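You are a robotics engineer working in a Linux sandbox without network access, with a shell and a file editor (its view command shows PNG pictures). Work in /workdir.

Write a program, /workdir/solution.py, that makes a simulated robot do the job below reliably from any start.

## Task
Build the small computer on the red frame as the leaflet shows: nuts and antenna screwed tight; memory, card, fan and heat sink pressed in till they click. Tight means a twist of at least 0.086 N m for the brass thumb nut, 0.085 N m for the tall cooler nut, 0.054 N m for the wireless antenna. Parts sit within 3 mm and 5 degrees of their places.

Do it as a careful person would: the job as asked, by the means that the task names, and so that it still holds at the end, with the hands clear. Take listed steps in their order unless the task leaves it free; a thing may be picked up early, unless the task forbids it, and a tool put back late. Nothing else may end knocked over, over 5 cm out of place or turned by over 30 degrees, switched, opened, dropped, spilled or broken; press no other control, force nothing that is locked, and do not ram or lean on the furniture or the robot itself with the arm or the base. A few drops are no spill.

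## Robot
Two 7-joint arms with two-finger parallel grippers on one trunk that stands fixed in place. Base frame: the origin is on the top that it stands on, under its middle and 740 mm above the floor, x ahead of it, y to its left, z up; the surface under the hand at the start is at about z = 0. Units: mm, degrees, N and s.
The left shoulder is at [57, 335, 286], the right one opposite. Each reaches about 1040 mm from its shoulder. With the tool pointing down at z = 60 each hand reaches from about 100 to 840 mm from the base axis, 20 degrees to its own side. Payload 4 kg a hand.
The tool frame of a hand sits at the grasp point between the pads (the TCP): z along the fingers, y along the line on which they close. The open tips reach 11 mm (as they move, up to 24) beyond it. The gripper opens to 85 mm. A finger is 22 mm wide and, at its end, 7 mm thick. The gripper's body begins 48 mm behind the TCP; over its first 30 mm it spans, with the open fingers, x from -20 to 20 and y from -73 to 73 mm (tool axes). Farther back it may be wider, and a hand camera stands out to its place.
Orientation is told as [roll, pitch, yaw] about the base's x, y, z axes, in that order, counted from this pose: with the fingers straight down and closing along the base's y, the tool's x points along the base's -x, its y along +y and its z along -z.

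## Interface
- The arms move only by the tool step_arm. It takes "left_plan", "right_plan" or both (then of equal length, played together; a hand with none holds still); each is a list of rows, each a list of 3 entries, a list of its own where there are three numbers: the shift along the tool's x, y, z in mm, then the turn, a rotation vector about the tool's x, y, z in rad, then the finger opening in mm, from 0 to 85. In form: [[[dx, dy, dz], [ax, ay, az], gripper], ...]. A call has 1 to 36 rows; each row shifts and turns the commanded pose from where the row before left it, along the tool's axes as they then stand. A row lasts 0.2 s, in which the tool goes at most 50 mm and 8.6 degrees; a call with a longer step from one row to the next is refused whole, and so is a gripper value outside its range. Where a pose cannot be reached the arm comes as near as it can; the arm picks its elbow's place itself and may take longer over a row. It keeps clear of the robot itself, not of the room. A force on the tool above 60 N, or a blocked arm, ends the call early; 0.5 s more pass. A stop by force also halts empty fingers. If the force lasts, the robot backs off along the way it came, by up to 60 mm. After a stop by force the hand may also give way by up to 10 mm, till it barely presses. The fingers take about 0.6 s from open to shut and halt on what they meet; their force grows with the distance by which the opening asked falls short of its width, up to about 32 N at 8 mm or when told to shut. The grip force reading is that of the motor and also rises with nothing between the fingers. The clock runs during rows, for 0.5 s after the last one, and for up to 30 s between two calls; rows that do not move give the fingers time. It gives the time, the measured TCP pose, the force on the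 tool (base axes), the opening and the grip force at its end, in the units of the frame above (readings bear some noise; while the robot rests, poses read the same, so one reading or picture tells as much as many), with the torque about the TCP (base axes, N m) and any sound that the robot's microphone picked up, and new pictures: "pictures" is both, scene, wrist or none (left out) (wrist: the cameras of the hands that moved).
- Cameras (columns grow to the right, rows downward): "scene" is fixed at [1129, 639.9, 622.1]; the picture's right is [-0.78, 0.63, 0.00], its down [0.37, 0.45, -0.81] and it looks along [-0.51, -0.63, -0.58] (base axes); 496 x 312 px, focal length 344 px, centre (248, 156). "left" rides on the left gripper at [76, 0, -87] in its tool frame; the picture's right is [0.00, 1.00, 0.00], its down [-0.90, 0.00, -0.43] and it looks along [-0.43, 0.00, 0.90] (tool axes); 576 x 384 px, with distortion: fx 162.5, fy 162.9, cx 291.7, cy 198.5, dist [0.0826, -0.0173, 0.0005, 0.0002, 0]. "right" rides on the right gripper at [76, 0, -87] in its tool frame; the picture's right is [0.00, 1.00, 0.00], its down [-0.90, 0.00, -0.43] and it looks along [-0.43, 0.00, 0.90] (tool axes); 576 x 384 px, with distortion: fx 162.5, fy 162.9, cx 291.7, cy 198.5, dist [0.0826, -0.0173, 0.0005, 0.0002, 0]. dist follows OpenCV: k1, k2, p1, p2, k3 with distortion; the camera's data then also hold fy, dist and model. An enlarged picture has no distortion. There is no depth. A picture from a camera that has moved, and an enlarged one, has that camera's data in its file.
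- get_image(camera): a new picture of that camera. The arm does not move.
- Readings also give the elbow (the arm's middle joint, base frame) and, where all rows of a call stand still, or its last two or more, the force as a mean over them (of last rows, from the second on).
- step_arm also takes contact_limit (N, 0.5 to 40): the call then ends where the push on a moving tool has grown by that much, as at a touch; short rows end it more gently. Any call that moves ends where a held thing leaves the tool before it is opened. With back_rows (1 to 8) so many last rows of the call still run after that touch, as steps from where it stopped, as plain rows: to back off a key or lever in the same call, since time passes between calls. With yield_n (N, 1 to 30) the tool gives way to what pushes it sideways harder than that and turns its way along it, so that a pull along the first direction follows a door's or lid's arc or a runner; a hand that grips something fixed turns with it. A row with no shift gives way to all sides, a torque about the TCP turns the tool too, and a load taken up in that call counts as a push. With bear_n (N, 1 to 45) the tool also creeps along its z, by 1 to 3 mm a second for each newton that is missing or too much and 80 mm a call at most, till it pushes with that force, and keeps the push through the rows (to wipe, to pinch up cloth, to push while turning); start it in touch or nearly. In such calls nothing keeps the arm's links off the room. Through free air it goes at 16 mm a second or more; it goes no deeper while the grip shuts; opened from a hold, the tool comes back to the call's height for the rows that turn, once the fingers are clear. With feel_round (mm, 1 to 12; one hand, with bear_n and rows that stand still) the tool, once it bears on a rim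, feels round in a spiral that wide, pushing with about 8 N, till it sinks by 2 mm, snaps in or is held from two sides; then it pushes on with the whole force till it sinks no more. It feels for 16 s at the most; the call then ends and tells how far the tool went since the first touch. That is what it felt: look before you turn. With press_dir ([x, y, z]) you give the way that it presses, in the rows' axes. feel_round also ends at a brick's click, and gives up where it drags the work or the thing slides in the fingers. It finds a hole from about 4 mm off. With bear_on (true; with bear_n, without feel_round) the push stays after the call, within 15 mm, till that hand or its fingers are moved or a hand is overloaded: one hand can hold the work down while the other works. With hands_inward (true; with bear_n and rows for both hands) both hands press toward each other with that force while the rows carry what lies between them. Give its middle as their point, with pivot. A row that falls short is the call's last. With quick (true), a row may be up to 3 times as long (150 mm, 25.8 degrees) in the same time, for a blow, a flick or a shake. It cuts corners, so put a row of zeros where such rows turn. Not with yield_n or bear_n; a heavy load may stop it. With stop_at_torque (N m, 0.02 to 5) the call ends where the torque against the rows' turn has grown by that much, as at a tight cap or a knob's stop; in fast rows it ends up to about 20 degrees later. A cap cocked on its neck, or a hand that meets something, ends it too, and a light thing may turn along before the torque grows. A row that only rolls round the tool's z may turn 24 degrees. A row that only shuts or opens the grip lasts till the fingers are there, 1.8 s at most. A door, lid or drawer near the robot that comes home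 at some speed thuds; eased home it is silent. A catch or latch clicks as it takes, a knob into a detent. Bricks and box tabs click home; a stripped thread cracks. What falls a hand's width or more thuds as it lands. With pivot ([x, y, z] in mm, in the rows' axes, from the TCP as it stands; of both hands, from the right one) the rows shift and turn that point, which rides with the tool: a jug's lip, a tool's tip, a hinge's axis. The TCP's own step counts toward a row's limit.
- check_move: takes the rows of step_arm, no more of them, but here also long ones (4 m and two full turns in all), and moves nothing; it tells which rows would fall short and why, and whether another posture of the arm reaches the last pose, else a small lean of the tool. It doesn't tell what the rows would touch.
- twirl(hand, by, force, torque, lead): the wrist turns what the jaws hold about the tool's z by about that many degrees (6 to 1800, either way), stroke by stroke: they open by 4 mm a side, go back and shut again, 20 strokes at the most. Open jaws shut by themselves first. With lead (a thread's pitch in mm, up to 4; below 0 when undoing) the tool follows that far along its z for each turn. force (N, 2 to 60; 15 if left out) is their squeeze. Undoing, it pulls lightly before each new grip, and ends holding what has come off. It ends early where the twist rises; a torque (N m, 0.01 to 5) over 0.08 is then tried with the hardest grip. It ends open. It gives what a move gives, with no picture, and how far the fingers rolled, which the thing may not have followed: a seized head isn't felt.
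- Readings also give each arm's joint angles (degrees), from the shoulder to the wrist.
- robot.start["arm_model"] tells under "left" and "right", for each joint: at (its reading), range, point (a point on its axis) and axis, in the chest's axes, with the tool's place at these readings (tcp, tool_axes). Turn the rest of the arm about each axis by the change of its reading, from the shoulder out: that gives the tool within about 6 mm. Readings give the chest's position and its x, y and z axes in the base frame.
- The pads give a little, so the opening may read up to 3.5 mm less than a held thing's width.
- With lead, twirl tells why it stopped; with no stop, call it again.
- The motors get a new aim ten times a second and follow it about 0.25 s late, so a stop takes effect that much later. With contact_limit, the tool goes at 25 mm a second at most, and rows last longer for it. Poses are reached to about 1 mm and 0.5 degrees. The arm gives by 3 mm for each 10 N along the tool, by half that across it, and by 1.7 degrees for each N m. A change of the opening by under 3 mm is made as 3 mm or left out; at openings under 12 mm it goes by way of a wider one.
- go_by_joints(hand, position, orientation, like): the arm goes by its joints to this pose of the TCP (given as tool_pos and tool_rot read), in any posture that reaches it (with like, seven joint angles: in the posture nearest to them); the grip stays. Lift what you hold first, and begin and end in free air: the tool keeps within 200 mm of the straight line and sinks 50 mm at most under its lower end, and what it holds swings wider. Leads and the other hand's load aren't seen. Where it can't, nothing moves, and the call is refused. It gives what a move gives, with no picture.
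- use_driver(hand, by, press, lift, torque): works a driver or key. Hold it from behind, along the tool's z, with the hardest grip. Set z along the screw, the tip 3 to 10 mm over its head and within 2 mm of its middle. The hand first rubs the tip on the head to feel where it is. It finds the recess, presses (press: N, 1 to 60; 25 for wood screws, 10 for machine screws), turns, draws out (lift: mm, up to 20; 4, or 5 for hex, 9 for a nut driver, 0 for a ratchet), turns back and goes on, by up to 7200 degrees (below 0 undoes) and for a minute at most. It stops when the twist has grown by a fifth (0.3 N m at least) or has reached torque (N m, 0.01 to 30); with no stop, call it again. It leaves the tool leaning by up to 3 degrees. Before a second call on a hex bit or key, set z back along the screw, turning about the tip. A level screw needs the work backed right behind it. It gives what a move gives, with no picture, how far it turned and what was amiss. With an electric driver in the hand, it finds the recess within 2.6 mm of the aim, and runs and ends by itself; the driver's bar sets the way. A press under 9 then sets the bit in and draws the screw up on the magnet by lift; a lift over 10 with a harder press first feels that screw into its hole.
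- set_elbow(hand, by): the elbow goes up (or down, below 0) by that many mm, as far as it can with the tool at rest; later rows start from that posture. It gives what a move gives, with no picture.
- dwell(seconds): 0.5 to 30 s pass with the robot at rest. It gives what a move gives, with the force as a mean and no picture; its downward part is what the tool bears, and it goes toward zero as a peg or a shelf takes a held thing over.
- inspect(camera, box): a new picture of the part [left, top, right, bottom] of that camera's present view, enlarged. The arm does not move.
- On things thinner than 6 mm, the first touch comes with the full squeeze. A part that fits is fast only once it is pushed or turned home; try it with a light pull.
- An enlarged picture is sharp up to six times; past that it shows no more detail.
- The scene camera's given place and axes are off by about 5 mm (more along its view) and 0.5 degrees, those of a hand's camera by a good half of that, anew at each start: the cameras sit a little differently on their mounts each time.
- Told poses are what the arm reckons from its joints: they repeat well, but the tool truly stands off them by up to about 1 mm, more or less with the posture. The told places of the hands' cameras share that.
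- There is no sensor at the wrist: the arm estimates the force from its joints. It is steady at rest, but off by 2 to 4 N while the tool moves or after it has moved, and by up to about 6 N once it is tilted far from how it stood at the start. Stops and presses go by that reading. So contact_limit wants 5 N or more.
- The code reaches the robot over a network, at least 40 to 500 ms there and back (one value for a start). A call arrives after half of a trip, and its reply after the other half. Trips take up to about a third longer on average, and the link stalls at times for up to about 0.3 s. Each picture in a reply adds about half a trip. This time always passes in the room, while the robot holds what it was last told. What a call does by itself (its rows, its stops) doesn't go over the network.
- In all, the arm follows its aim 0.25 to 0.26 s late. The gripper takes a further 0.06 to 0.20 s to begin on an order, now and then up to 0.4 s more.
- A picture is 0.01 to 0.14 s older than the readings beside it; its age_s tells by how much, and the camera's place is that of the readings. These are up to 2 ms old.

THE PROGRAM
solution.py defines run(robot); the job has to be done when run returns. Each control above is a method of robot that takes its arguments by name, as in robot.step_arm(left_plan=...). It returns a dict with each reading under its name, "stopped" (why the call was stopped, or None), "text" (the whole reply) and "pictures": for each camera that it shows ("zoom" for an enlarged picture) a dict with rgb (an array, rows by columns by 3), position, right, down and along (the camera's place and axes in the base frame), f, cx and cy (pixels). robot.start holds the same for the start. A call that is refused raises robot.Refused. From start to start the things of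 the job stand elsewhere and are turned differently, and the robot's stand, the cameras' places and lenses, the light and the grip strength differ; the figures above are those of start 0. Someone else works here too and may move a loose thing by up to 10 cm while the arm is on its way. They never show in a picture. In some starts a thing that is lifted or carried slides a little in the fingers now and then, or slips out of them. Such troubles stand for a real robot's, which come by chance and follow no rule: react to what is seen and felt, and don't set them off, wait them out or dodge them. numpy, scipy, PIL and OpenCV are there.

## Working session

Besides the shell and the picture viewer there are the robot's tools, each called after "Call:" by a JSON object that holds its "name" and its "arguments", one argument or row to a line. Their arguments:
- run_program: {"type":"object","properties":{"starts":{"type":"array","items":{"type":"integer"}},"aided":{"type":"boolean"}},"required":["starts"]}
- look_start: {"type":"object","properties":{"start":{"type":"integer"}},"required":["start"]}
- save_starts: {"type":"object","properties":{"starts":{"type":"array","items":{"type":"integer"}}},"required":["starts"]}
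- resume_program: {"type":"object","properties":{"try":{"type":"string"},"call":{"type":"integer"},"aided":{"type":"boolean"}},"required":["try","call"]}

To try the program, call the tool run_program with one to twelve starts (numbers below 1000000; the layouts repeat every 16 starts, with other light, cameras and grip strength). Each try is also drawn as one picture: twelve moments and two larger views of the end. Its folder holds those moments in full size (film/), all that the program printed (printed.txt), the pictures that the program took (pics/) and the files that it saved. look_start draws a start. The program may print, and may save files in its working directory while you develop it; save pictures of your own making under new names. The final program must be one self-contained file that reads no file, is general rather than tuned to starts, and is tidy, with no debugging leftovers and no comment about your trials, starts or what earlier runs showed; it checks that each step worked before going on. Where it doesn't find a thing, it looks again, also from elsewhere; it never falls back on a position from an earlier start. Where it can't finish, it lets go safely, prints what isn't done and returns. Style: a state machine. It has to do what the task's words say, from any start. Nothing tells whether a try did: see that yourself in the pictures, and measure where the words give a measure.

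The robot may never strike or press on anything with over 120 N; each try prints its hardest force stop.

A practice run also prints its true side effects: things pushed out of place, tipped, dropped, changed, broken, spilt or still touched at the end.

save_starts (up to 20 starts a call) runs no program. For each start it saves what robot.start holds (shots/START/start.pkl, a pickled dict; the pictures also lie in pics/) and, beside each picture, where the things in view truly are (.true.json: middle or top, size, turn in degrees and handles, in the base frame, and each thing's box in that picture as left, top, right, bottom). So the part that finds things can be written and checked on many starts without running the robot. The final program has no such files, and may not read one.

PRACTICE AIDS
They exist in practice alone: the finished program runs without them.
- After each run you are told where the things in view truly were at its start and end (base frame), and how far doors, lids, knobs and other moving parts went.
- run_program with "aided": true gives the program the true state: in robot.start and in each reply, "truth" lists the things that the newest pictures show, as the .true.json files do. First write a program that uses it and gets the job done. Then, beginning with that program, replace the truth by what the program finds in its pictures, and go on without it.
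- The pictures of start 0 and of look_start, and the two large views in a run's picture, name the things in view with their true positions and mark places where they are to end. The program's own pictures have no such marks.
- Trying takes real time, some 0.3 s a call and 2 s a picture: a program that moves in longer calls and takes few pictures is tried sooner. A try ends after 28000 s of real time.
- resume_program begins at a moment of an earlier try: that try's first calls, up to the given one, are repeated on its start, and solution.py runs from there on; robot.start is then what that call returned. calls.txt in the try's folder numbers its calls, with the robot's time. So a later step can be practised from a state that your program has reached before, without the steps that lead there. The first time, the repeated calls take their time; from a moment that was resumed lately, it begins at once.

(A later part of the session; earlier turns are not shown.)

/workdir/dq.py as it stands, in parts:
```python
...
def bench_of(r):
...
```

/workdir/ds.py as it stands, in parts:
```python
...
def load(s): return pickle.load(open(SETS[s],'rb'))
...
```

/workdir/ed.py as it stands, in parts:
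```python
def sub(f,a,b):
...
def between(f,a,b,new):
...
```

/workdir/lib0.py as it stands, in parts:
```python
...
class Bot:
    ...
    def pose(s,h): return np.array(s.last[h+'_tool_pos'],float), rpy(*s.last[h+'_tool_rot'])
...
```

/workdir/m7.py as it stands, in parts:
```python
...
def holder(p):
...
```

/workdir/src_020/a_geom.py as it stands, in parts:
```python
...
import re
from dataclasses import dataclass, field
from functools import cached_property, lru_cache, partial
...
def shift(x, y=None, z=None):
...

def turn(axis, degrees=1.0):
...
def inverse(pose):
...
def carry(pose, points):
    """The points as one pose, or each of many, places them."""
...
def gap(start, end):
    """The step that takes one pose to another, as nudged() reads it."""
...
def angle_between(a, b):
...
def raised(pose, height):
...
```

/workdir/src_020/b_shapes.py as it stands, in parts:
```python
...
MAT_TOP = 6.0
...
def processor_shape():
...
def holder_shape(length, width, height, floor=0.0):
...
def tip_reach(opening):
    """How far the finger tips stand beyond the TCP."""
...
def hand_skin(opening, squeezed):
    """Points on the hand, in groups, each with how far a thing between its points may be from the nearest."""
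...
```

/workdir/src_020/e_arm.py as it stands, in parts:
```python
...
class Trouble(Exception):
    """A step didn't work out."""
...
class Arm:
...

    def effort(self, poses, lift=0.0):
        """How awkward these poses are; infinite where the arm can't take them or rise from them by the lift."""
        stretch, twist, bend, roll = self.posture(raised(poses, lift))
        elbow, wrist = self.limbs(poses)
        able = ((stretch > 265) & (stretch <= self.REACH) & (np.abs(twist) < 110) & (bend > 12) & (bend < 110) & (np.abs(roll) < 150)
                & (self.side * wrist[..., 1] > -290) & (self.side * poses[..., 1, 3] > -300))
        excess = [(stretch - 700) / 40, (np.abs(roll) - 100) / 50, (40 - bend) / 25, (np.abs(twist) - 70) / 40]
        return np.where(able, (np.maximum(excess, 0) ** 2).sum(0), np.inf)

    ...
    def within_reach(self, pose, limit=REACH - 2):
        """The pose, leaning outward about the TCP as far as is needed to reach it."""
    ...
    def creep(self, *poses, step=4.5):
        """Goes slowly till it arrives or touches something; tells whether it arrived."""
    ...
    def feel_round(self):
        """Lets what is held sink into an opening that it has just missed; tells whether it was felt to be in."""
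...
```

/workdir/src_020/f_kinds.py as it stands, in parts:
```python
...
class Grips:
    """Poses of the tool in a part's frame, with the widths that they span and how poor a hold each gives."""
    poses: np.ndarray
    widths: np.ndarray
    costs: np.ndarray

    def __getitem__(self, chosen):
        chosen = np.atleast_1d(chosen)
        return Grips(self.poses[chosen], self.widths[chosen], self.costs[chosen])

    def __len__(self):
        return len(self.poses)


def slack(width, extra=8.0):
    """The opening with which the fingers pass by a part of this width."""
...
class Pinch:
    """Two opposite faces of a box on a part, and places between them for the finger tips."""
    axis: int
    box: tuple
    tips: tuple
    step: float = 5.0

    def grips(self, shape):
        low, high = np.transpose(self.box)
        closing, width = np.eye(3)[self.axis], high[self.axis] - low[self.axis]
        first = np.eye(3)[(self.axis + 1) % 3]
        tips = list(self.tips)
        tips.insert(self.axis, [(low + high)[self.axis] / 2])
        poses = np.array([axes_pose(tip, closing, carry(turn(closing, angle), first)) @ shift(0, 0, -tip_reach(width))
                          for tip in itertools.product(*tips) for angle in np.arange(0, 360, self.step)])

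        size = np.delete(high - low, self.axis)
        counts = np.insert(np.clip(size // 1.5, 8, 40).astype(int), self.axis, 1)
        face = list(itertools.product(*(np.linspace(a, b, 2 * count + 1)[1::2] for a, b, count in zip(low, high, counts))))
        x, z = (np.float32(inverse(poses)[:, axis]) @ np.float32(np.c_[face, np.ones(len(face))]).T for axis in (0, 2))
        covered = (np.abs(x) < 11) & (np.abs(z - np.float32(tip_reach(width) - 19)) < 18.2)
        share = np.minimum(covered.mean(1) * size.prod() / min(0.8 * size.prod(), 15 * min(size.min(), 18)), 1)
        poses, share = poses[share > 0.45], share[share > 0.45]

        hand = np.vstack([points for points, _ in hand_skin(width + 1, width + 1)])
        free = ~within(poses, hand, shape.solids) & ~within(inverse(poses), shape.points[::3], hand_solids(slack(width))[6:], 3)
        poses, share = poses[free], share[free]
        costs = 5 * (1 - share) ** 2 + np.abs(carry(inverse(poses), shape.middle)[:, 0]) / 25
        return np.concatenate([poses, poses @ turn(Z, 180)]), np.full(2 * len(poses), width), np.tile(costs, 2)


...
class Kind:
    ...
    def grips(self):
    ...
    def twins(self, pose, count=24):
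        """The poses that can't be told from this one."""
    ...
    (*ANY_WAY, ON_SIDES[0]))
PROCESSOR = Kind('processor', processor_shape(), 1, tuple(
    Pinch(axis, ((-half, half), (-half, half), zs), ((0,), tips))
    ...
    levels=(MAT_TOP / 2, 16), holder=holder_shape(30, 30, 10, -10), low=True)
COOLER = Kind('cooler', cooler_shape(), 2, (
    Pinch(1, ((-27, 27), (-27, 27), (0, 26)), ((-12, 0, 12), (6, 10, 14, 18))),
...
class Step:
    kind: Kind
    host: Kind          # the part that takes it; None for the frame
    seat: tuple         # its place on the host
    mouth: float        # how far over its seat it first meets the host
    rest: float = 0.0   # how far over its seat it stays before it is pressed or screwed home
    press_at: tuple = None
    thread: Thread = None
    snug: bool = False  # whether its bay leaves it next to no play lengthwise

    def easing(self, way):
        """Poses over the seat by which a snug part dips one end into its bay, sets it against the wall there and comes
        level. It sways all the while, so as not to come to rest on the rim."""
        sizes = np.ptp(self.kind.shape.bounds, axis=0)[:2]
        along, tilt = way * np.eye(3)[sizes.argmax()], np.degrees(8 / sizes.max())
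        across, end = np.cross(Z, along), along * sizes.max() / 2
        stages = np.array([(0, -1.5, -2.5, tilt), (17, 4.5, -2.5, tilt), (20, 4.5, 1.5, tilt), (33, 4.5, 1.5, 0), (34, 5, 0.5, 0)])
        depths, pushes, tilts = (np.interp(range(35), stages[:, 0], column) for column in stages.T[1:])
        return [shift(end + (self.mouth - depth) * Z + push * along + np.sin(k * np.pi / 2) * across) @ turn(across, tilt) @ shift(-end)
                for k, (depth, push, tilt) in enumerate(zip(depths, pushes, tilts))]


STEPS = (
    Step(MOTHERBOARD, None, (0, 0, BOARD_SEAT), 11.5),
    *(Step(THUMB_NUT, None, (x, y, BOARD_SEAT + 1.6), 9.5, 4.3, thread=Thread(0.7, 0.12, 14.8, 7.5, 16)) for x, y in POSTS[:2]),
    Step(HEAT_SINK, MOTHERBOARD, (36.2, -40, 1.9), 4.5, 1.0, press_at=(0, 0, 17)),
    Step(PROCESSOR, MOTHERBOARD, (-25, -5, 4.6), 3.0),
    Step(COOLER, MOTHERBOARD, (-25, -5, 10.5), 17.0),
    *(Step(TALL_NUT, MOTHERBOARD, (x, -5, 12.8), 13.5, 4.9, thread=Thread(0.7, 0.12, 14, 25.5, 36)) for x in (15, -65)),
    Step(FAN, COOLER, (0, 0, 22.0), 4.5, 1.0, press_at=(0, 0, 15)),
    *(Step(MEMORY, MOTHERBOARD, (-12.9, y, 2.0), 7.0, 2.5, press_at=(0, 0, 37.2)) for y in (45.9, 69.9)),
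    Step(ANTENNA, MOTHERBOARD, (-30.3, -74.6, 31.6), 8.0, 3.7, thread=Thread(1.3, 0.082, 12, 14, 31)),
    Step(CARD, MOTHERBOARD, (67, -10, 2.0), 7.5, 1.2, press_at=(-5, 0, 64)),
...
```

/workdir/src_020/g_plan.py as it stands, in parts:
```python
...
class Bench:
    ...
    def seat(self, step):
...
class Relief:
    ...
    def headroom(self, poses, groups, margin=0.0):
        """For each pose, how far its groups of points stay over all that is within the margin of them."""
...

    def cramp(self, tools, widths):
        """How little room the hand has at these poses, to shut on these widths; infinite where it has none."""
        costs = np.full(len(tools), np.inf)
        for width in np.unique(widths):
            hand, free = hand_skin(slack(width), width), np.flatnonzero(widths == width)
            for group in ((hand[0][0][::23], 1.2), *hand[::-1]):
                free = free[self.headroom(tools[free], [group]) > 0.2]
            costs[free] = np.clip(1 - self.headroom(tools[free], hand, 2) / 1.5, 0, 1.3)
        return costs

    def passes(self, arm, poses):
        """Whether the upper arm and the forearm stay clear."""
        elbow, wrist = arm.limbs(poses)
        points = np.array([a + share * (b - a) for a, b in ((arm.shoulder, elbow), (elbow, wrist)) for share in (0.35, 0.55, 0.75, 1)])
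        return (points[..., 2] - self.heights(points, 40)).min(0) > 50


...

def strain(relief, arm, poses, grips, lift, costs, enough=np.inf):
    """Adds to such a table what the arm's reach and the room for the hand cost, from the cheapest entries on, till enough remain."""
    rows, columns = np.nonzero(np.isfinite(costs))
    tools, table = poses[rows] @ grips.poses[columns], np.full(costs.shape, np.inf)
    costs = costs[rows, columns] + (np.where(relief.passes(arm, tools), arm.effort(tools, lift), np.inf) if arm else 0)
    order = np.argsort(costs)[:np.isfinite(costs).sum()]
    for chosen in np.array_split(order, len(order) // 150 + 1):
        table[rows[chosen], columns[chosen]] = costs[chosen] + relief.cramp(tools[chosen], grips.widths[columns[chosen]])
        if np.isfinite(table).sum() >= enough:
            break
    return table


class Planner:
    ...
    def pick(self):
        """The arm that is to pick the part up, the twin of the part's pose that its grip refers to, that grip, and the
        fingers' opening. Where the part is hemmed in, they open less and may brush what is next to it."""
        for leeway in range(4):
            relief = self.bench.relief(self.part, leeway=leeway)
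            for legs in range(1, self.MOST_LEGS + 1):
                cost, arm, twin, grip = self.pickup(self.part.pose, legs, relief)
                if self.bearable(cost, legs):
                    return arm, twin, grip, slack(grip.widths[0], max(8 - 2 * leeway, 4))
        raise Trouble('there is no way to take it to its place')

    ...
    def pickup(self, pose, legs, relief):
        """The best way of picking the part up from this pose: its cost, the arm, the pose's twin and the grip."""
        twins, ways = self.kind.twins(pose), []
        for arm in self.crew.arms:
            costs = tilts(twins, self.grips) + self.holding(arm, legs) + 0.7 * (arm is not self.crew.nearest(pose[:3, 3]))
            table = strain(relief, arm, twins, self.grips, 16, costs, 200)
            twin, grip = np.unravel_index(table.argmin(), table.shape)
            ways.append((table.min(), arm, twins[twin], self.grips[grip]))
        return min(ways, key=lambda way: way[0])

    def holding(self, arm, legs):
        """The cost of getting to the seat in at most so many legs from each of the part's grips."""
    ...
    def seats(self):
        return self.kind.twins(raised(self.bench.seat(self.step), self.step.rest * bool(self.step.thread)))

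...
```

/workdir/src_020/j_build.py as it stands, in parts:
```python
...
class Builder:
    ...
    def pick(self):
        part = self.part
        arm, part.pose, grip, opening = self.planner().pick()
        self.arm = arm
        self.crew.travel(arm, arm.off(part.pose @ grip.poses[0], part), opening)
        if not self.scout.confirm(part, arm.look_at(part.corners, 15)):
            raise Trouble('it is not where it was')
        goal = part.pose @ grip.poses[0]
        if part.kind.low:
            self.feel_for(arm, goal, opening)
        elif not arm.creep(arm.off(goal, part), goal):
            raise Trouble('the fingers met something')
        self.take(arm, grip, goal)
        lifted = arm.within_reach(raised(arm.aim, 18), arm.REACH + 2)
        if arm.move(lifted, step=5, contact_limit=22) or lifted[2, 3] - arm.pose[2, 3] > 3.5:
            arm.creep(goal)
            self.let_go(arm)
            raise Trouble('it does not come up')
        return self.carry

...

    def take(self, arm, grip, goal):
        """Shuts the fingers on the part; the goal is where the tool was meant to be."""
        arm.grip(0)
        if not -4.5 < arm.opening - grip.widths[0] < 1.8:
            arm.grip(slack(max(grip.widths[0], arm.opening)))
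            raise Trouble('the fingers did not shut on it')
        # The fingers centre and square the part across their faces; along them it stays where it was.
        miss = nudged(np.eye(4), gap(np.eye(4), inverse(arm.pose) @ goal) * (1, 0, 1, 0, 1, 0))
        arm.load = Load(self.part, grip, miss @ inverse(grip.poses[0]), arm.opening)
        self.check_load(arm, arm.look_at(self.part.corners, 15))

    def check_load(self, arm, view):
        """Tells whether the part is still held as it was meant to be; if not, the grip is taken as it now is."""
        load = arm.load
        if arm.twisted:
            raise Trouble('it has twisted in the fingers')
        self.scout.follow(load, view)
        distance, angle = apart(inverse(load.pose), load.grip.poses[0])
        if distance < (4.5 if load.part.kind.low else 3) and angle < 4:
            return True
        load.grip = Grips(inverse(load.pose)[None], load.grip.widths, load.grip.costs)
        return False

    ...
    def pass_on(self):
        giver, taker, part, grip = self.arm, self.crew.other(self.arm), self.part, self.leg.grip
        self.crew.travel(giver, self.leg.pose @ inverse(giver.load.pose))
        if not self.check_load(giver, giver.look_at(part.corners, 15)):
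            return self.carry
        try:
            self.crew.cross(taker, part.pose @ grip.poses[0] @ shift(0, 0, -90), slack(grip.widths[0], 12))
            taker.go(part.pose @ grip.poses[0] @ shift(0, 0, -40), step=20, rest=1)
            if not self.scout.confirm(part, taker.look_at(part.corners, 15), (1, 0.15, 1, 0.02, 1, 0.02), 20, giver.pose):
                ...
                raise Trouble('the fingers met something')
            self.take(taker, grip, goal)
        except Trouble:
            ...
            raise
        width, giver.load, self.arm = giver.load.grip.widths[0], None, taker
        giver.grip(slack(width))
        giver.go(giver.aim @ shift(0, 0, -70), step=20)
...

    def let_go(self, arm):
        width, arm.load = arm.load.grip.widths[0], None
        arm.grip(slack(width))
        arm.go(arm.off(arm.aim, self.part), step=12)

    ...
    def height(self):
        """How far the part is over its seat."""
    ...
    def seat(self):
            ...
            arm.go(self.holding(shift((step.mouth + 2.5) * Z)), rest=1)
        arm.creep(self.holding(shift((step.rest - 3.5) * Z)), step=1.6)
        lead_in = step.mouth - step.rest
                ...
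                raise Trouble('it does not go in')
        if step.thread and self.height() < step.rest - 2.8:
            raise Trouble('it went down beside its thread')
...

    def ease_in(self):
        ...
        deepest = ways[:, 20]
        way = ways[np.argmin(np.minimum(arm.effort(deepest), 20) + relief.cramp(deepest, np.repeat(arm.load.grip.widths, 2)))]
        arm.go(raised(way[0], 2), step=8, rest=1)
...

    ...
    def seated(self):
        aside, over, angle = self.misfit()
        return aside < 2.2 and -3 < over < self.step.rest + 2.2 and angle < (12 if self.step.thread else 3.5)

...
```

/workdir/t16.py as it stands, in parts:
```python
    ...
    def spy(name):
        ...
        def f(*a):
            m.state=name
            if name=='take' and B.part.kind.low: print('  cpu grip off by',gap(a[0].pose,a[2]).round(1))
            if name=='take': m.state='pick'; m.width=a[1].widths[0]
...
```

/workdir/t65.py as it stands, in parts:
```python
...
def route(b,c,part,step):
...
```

View /workdir/v/a.png

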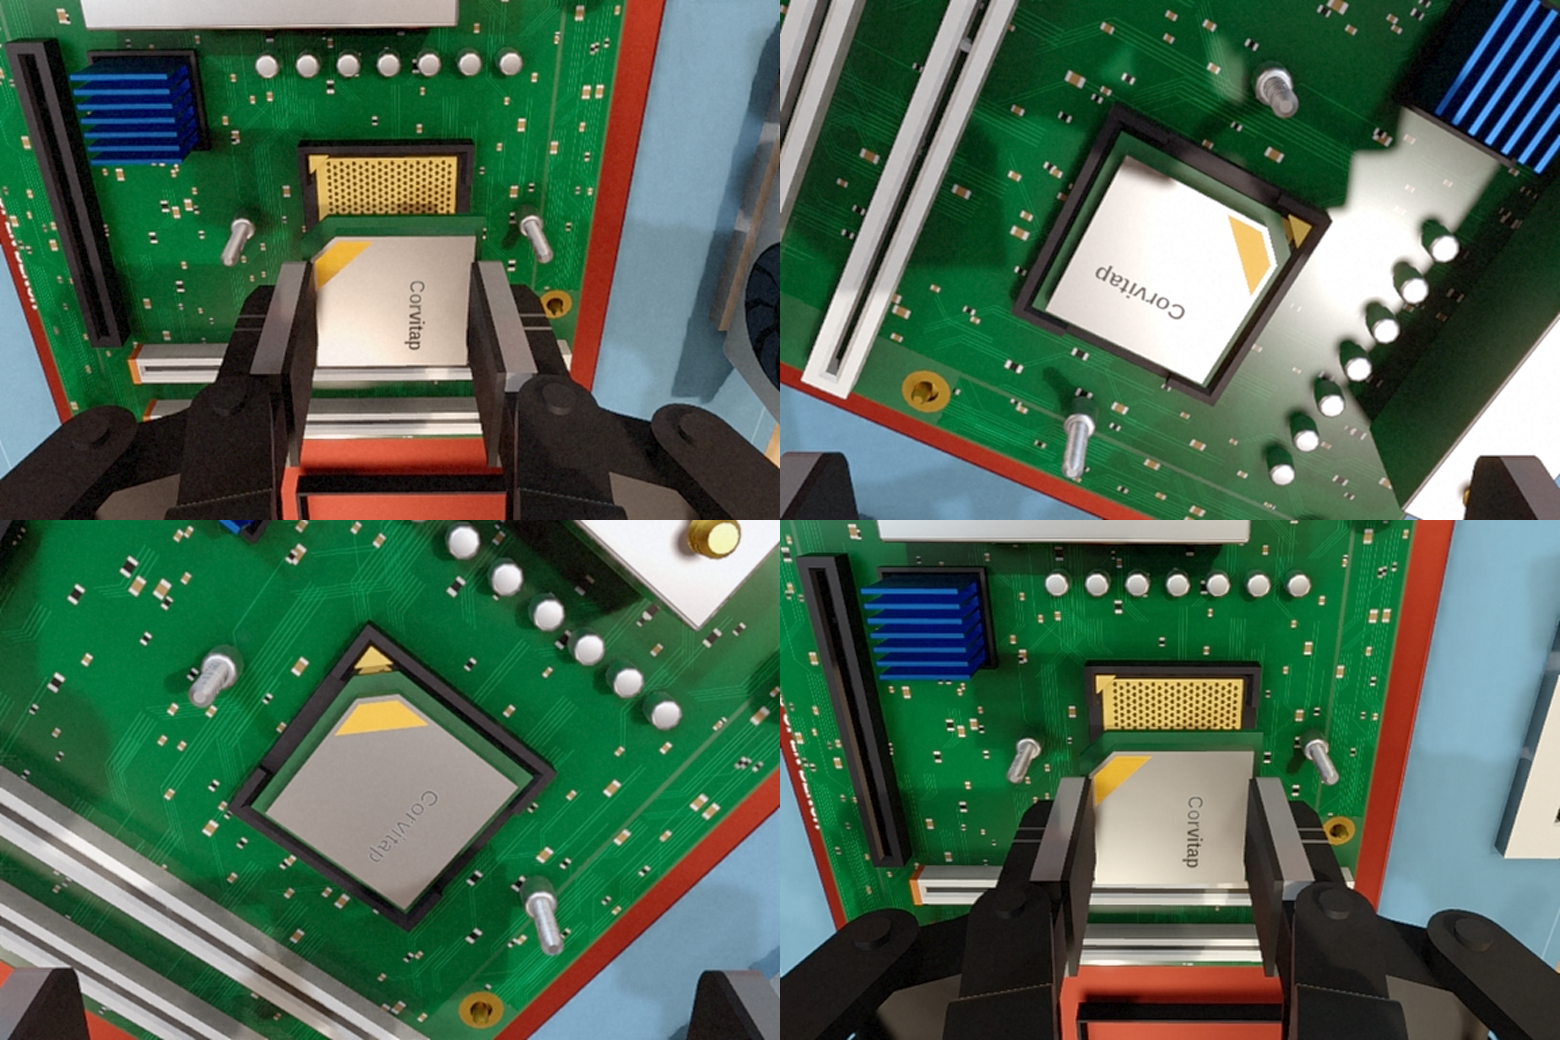

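```bash
cd /workdir && cat > /tmp/e6.py <<'EOF'
from ed import *
sub('f_kinds.py','''    """Poses of the tool in a part's frame, with the widths that they span and how poor a hold each gives."""
    poses: np.ndarray
    widths: np.ndarray
    costs''','''    """Poses of the tool in a part's frame, with the widths that they span, the openings with which the fingers come and
    go, and how poor a hold each gives."""
    poses: np.ndarray
    widths: np.ndarray
    openings: np.ndarray
    costs''')
sub('f_kinds.py',"self.widths[chosen], self.costs[chosen])","self.widths[chosen], self.openings[chosen], self.costs[chosen])")
sub('f_kinds.py',"""    step: float = 5.0

""","""    step: float = 5.0       # degrees between the tool's leans
    play: float = 8.0       # how much wider than the box the fingers open
    cost: float = 0.0

""")
sub('f_kinds.py',"""        costs = 5 * (1 - share) ** 2 + np.abs(carry(inverse(poses), shape.middle)[:, 0]) / 25
        return np.concatenate([poses, poses @ turn(Z, 180)]), np.full(2 * len(poses), width), np.tile(costs, 2)""",
"""        costs = self.cost + 5 * (1 - share) ** 2 + np.abs(carry(inverse(poses), shape.middle)[:, 0]) / 25
        poses = np.concatenate([poses, poses @ turn(Z, 180)])
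        return poses, np.full(len(poses), width), np.full(len(poses), slack(width, self.play)), np.tile(costs, 2)""")
between('f_kinds.py',"PROCESSOR = Kind(","COOLER = Kind(",'''PROCESSOR = Kind('processor', processor_shape(), 1, (
    *(Pinch(axis, ((-20, 20), (-20, 20), (0, 1.4)), ((0,), (-1.4, 4)), play=4.6) for axis in (0, 1)),
    *(Pinch(axis, ((-17.5, 17.5), (-17.5, 17.5), (1.4, 6)), ((0,), (1.9, 2.5)), cost=3) for axis in (0, 1))),
    levels=(MAT_TOP / 2, 16), holder=holder_shape(30, 30, 10, -10), low=True)
''')
sub('f_kinds.py',"""    snug: bool = False  # whether its bay leaves it next to no play lengthwise
""","""    snug: bool = False  # whether its bay leaves it next to no play lengthwise
    lean: float = 3.5   # by how many degrees it may seem to be off and still be in
""")
sub('f_kinds.py',"(-25, -5, 4.6), 3.0),","(-25, -5, 4.6), 4.0, lean=2.5),")
sub('f_kinds.py',"14.8, 7.5, 16)) for","14.8, 7.5, 16), lean=12) for")
sub('f_kinds.py',"14, 25.5, 36)) for","14, 25.5, 36), lean=12) for")
sub('f_kinds.py',"12, 14, 31)),","12, 14, 31), lean=12),")
sub('j_build.py',"angle < (12 if self.step.thread else 3.5)","angle < self.step.lean")
between('g_plan.py',"    def cramp(self","    def passes(",'''    def cramp(self, tools, grips):
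        """How little room the hand has for these grips at these poses; infinite where it has none."""
        costs = np.full(len(tools), np.inf)
        for opening, width in set(zip(grips.openings, grips.widths)):
            hand, free = hand_skin(opening, width), np.flatnonzero(grips.widths == width)
            for group in ((hand[0][0][::23], 1.2), *hand[::-1]):
                free = free[self.headroom(tools[free], [group]) > 0.2]
            costs[free] = np.clip(1 - self.headroom(tools[free], hand, 2) / 1.5, 0, 1.3)
        return costs

''')
sub('g_plan.py',"relief.cramp(tools[chosen], grips.widths[columns[chosen]])","relief.cramp(tools[chosen], grips[columns[chosen]])")
sub('j_build.py',"relief.cramp(deepest, np.repeat(arm.load.grip.widths, 2))","relief.cramp(deepest, arm.load.grip[[0, 0]])")
sub('g_plan.py',"def strain(relief, arm, poses, grips, lift, costs, enough=np.inf):","def strain(relief, arm, poses, grips, lift, costs, enough=np.inf, beyond=0.0):")
sub('g_plan.py',"arm.effort(tools, lift), np.inf) if arm","arm.effort(tools, lift, beyond), np.inf) if arm")
sub('g_plan.py',"strain(relief, arm, twins, self.grips, 16, costs, 200)","strain(relief, arm, twins, self.grips, 16, costs, 200, 7 * self.kind.low)")
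sub('e_arm.py','''    def effort(self, poses, lift=0.0):
        """How awkward these poses are; infinite where the arm can't take them or rise from them by the lift."""''',
'''    def effort(self, poses, lift=0.0, beyond=0.0):
        """How awkward these poses are; infinite where the arm can't take them or rise from them by the lift. They may be
        so far beyond its reach, where a slight lean does no harm."""''')
sub('e_arm.py',"(stretch <= self.REACH) &","(stretch <= self.REACH + beyond) &")
sub('g_plan.py',"slack(grip.widths[0], max(8 - 2 * leeway, 4))","max(grip.openings[0] - 2 * leeway, slack(grip.widths[0], 4))")
sub('g_plan.py',"""        return self.kind.twins(raised(self.bench.seat(self.step), self.step.rest * bool(self.step.thread)))""",
"""        \"\"\"Where the part is let go: a nut on its thread, and a low part with the finger tips on the floor beside it.\"\"\"
        return self.kind.twins(raised(self.bench.seat(self.step), self.step.rest if self.step.thread else 2.8 * self.kind.low))""")
sub('j_build.py',"""        goal = part.pose @ grip.poses[0]
        if part.kind.low:""","""        goal = arm.within_reach(part.pose @ grip.poses[0], arm.REACH + 2)
        if part.kind.low:""")
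sub('j_build.py',"""        self.take(arm, grip, goal)
        lifted""","""        self.take(arm, grip)
        lifted""")
sub('j_build.py',"self.take(taker, grip, goal)","self.take(taker, grip)")
sub('j_build.py','''    def take(self, arm, grip, goal):
        """Shuts the fingers on the part; the goal is where the tool was meant to be."""
        arm.grip(0)
        if not -4.5 < arm''','''    def take(self, arm, grip):
        arm.grip(0)
        if not (-1.6 if self.part.kind.low else -4.5) < arm''')
sub('j_build.py',"inverse(arm.pose) @ goal) * (1, 0","inverse(arm.pose) @ self.part.pose @ grip.poses[0]) * (1, 0")
sub('j_build.py',"load.grip = Grips(inverse(load.pose)[None], load.grip.widths, load.grip.costs)","load.grip = replace(load.grip, poses=inverse(load.pose)[None])")
sub('j_build.py',"""        width, arm.load = arm.load.grip.widths[0], None
        arm.grip(slack(width))
""","""        opening, arm.load = arm.load.grip.openings[0], None
        arm.grip(opening)
""")
sub('j_build.py',"""        width, giver.load, self.arm = giver.load.grip.widths[0], None, taker
        giver.grip(slack(width))""","""        opening, giver.load, self.arm = giver.load.grip.openings[0], None, taker
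        giver.grip(opening)""")
between('j_build.py',"        arm.creep(self.holding(shift((step.rest - 3.5)","        if step.thread and self.height()",'''        # Finger tips that stand out below the part touch down before it does.
        grip = arm.load.grip
        rest = max(step.rest, -carry(grip.poses[0], tip_reach(grip.widths[0]) * Z)[2])
        arm.creep(self.holding(shift((rest - 3.5) * Z)), step=1.6)
        lead_in = step.mouth - rest
        if self.height() > rest + min(0.5 * lead_in, 2.2):
            felt = arm.feel_round()
            if self.height() > rest + (min(0.85 * lead_in, 4) if felt else min(0.65 * lead_in, 3)):
                raise Trouble('it does not go in')
''')
sub('/workdir/t16.py',"gap(a[0].pose,a[2]).round(1)","gap(a[0].pose,B.part.pose@a[1].poses[0]).round(1),a[1].widths,a[0].name,round(angle_between(a[0].pose[:3,2],-Z))")
EOF
PYTHONPATH=/workdir python3 /tmp/e6.py; sed -i 's/^from dataclasses import dataclass, field$/from dataclasses import dataclass, field, replace/' src/a_geom.py; grep -n "import" src/a_geom.py; ./build.sh; cat > t68.py <<'EOF'
from t65 import *
for L in range(16):
    m,b,c,sc=bench_of(L); out=[]
    for s in STEPS[:4]:
        part=next(t for t in b.loose if t.kind is s.kind); b.loose.remove(part); part.pose=b.seat(s); b.mounted.append(part)
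    step=STEPS[4]; part=next(t for t in b.loose if t.kind is step.kind); home=part.pose
    for d in (0,4,-4,12):
        part.pose=shift(d,0,0)@home; part.holder.pose=part.pose
        try: out.append(route(b,c,part,step))
        except Trouble as e: out.append(str(e))
    print(L,out)
EOF
OMP_NUM_THREADS=1 python3 t68.py
```

```text
2:import itertools
3:import re
4:from dataclasses import dataclass, field, replace
5:from functools import cached_property, lru_cache, partial
7:import cv2
8:import numpy as np
9:from scipy.spatial.transform import Rotation
0 ['L5/w40>s5 ', 'L5/w40>s5 ', 'L5/w40>s5 ', 'L5/w35>s5 ']
1 ['L0/w35>s0 ', 'L5/w40>s5 ', 'L0/w35>s0 ', 'L5/w40>s5 ']
2 ['L5/w40>s5 ', 'L5/w40>s5 ', 'L5/w40>s5 ', 'L5/w40>s5 ']
3 ['L5/w40>s5 ', 'L5/w40>s5 ', 'L5/w40>s5 ', 'L5/w35>s5 ']
4 ['L5/w40>s5 ', 'L5/w40>s5 ', 'L5/w40>s5 ', 'L5/w40>s5 ']
5 ['L5/w35>s5 ', 'L5/w35>s5 ', 'L5/w35>s5 ', 'L5/w35>s5 ']
6 ['L5/w40>s5 ', 'L5/w40>s5 ', 'L5/w40>s5 ', 'L5/w40>s5 ']
7 ['L0/w40>s0 ', 'L0/w40>s0 ', 'L0/w40>s0 ', 'L0/w40>s0 ']
8 ['L5/w40>s5 ', 'L5/w40>s5 ', 'L5/w40>s5 ', 'L5/w35>s5 ']
9 ['L5/w40>s5 ', 'L5/w40>s5 ', 'L5/w40>s5 ', 'L5/w40>s5 ']
10 ['L5/w40>s5 ', 'L5/w40>s5 ', 'L5/w40>s5 ', 'L5/w40>s5 ']
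11 ['L5/w35>s5 ', 'L5/w35>s5 ', 'L5/w35>s5 ', 'L5/w35>s5 ']
12 ['L0/w40>s0 ', 'L0/w40>s0 ', 'L0/w40>s0 ', 'L0/w40>s0 ']
13 ['L5/w40>s5 ', 'L5/w40>s5 ', 'L5/w40>s5 ', 'L5/w35>s5 ']
14 ['L5/w40>s5 ', 'L5/w35>s5 ', 'L5/w40>s5 ', 'L5/w35>s5 ']
15 ['L0/w40>s0 ', 'L0/w40>s0 ', 'L0/w40>s0 ', 'L0/w40>s0 ']
```

```bash
cd /workdir && ls && wc -l src/*.py
```

```text
__pycache__
ba.py
bn.py
build.sh
cal4.pkl
calres.pkl
calres2.pkl
dev.py
dev_head.py
dq.py
dr.py
ds.py
ds2.py
e1.py
e2.py
ed.py
h1.py
h2.py
lg.py
lib0.py
m1.pkl
m1.py
m2.pkl
m2.py
m3.pkl
m3.py
m4.py
m5.py
m6.py
m7.py
m8.py
meas.py
mock.py
mont.py
pics
runs
sets.py
shots
solution.py
src
src_017
src_018
src_020
src_old
start0
subsets.txt
t1.py
t10.py
t11.py
t12.py
t13.py
t14.py
t15.py
t16.py
t17.py
t18.py
t19.py
t2.py
t20.py
t21.py
t22.py
t23.py
t24.py
t25.py
t26.py
t27.py
t28.py
t29.py
t3.py
t30.py
t31.py
t32.py
t33.py
t34.py
t35.py
t36.py
t37.py
t38.py
t39.py
t4.py
t40.py
t41.py
t42.py
t43.py
t44.py
t45.py
t46.py
t47.py
t48.py
t49.py
t5.py
t50.py
t51.py
t52.py
t6.py
t60.py
t61.py
t62.py
t63.py
t64.py
t65.py
t66.py
t67.py
t68.py
t7.py
t8.py
t9.py
t_close.py
t_collect.py
v
x1.py
x2.py
x3.py
x4.py
x5.py
x60.py
x61.py
y1.py
   299 src/a_geom.py
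   292 src/b_shapes.py
   186 src/c_view.py
   267 src/d_tint.py
   160 src/d_trace.py
   273 src/e_arm.py
   197 src/f_kinds.py
   311 src/g_plan.py
    98 src/h_find.py
   329 src/i_scout.py
   375 src/j_build.py
  2787 total
## run 018: first FULL aided batch with new perception, ease_in, bear_n push (starts 48 50 51 53 54 59 60 61 63)

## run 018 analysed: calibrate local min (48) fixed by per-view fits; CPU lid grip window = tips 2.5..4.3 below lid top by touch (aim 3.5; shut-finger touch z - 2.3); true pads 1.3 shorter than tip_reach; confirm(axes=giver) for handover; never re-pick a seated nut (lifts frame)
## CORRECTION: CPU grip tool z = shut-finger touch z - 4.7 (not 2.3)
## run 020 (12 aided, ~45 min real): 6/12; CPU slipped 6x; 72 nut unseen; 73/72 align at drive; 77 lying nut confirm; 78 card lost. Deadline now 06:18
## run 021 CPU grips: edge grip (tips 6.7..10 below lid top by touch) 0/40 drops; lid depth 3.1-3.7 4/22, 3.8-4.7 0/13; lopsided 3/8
```

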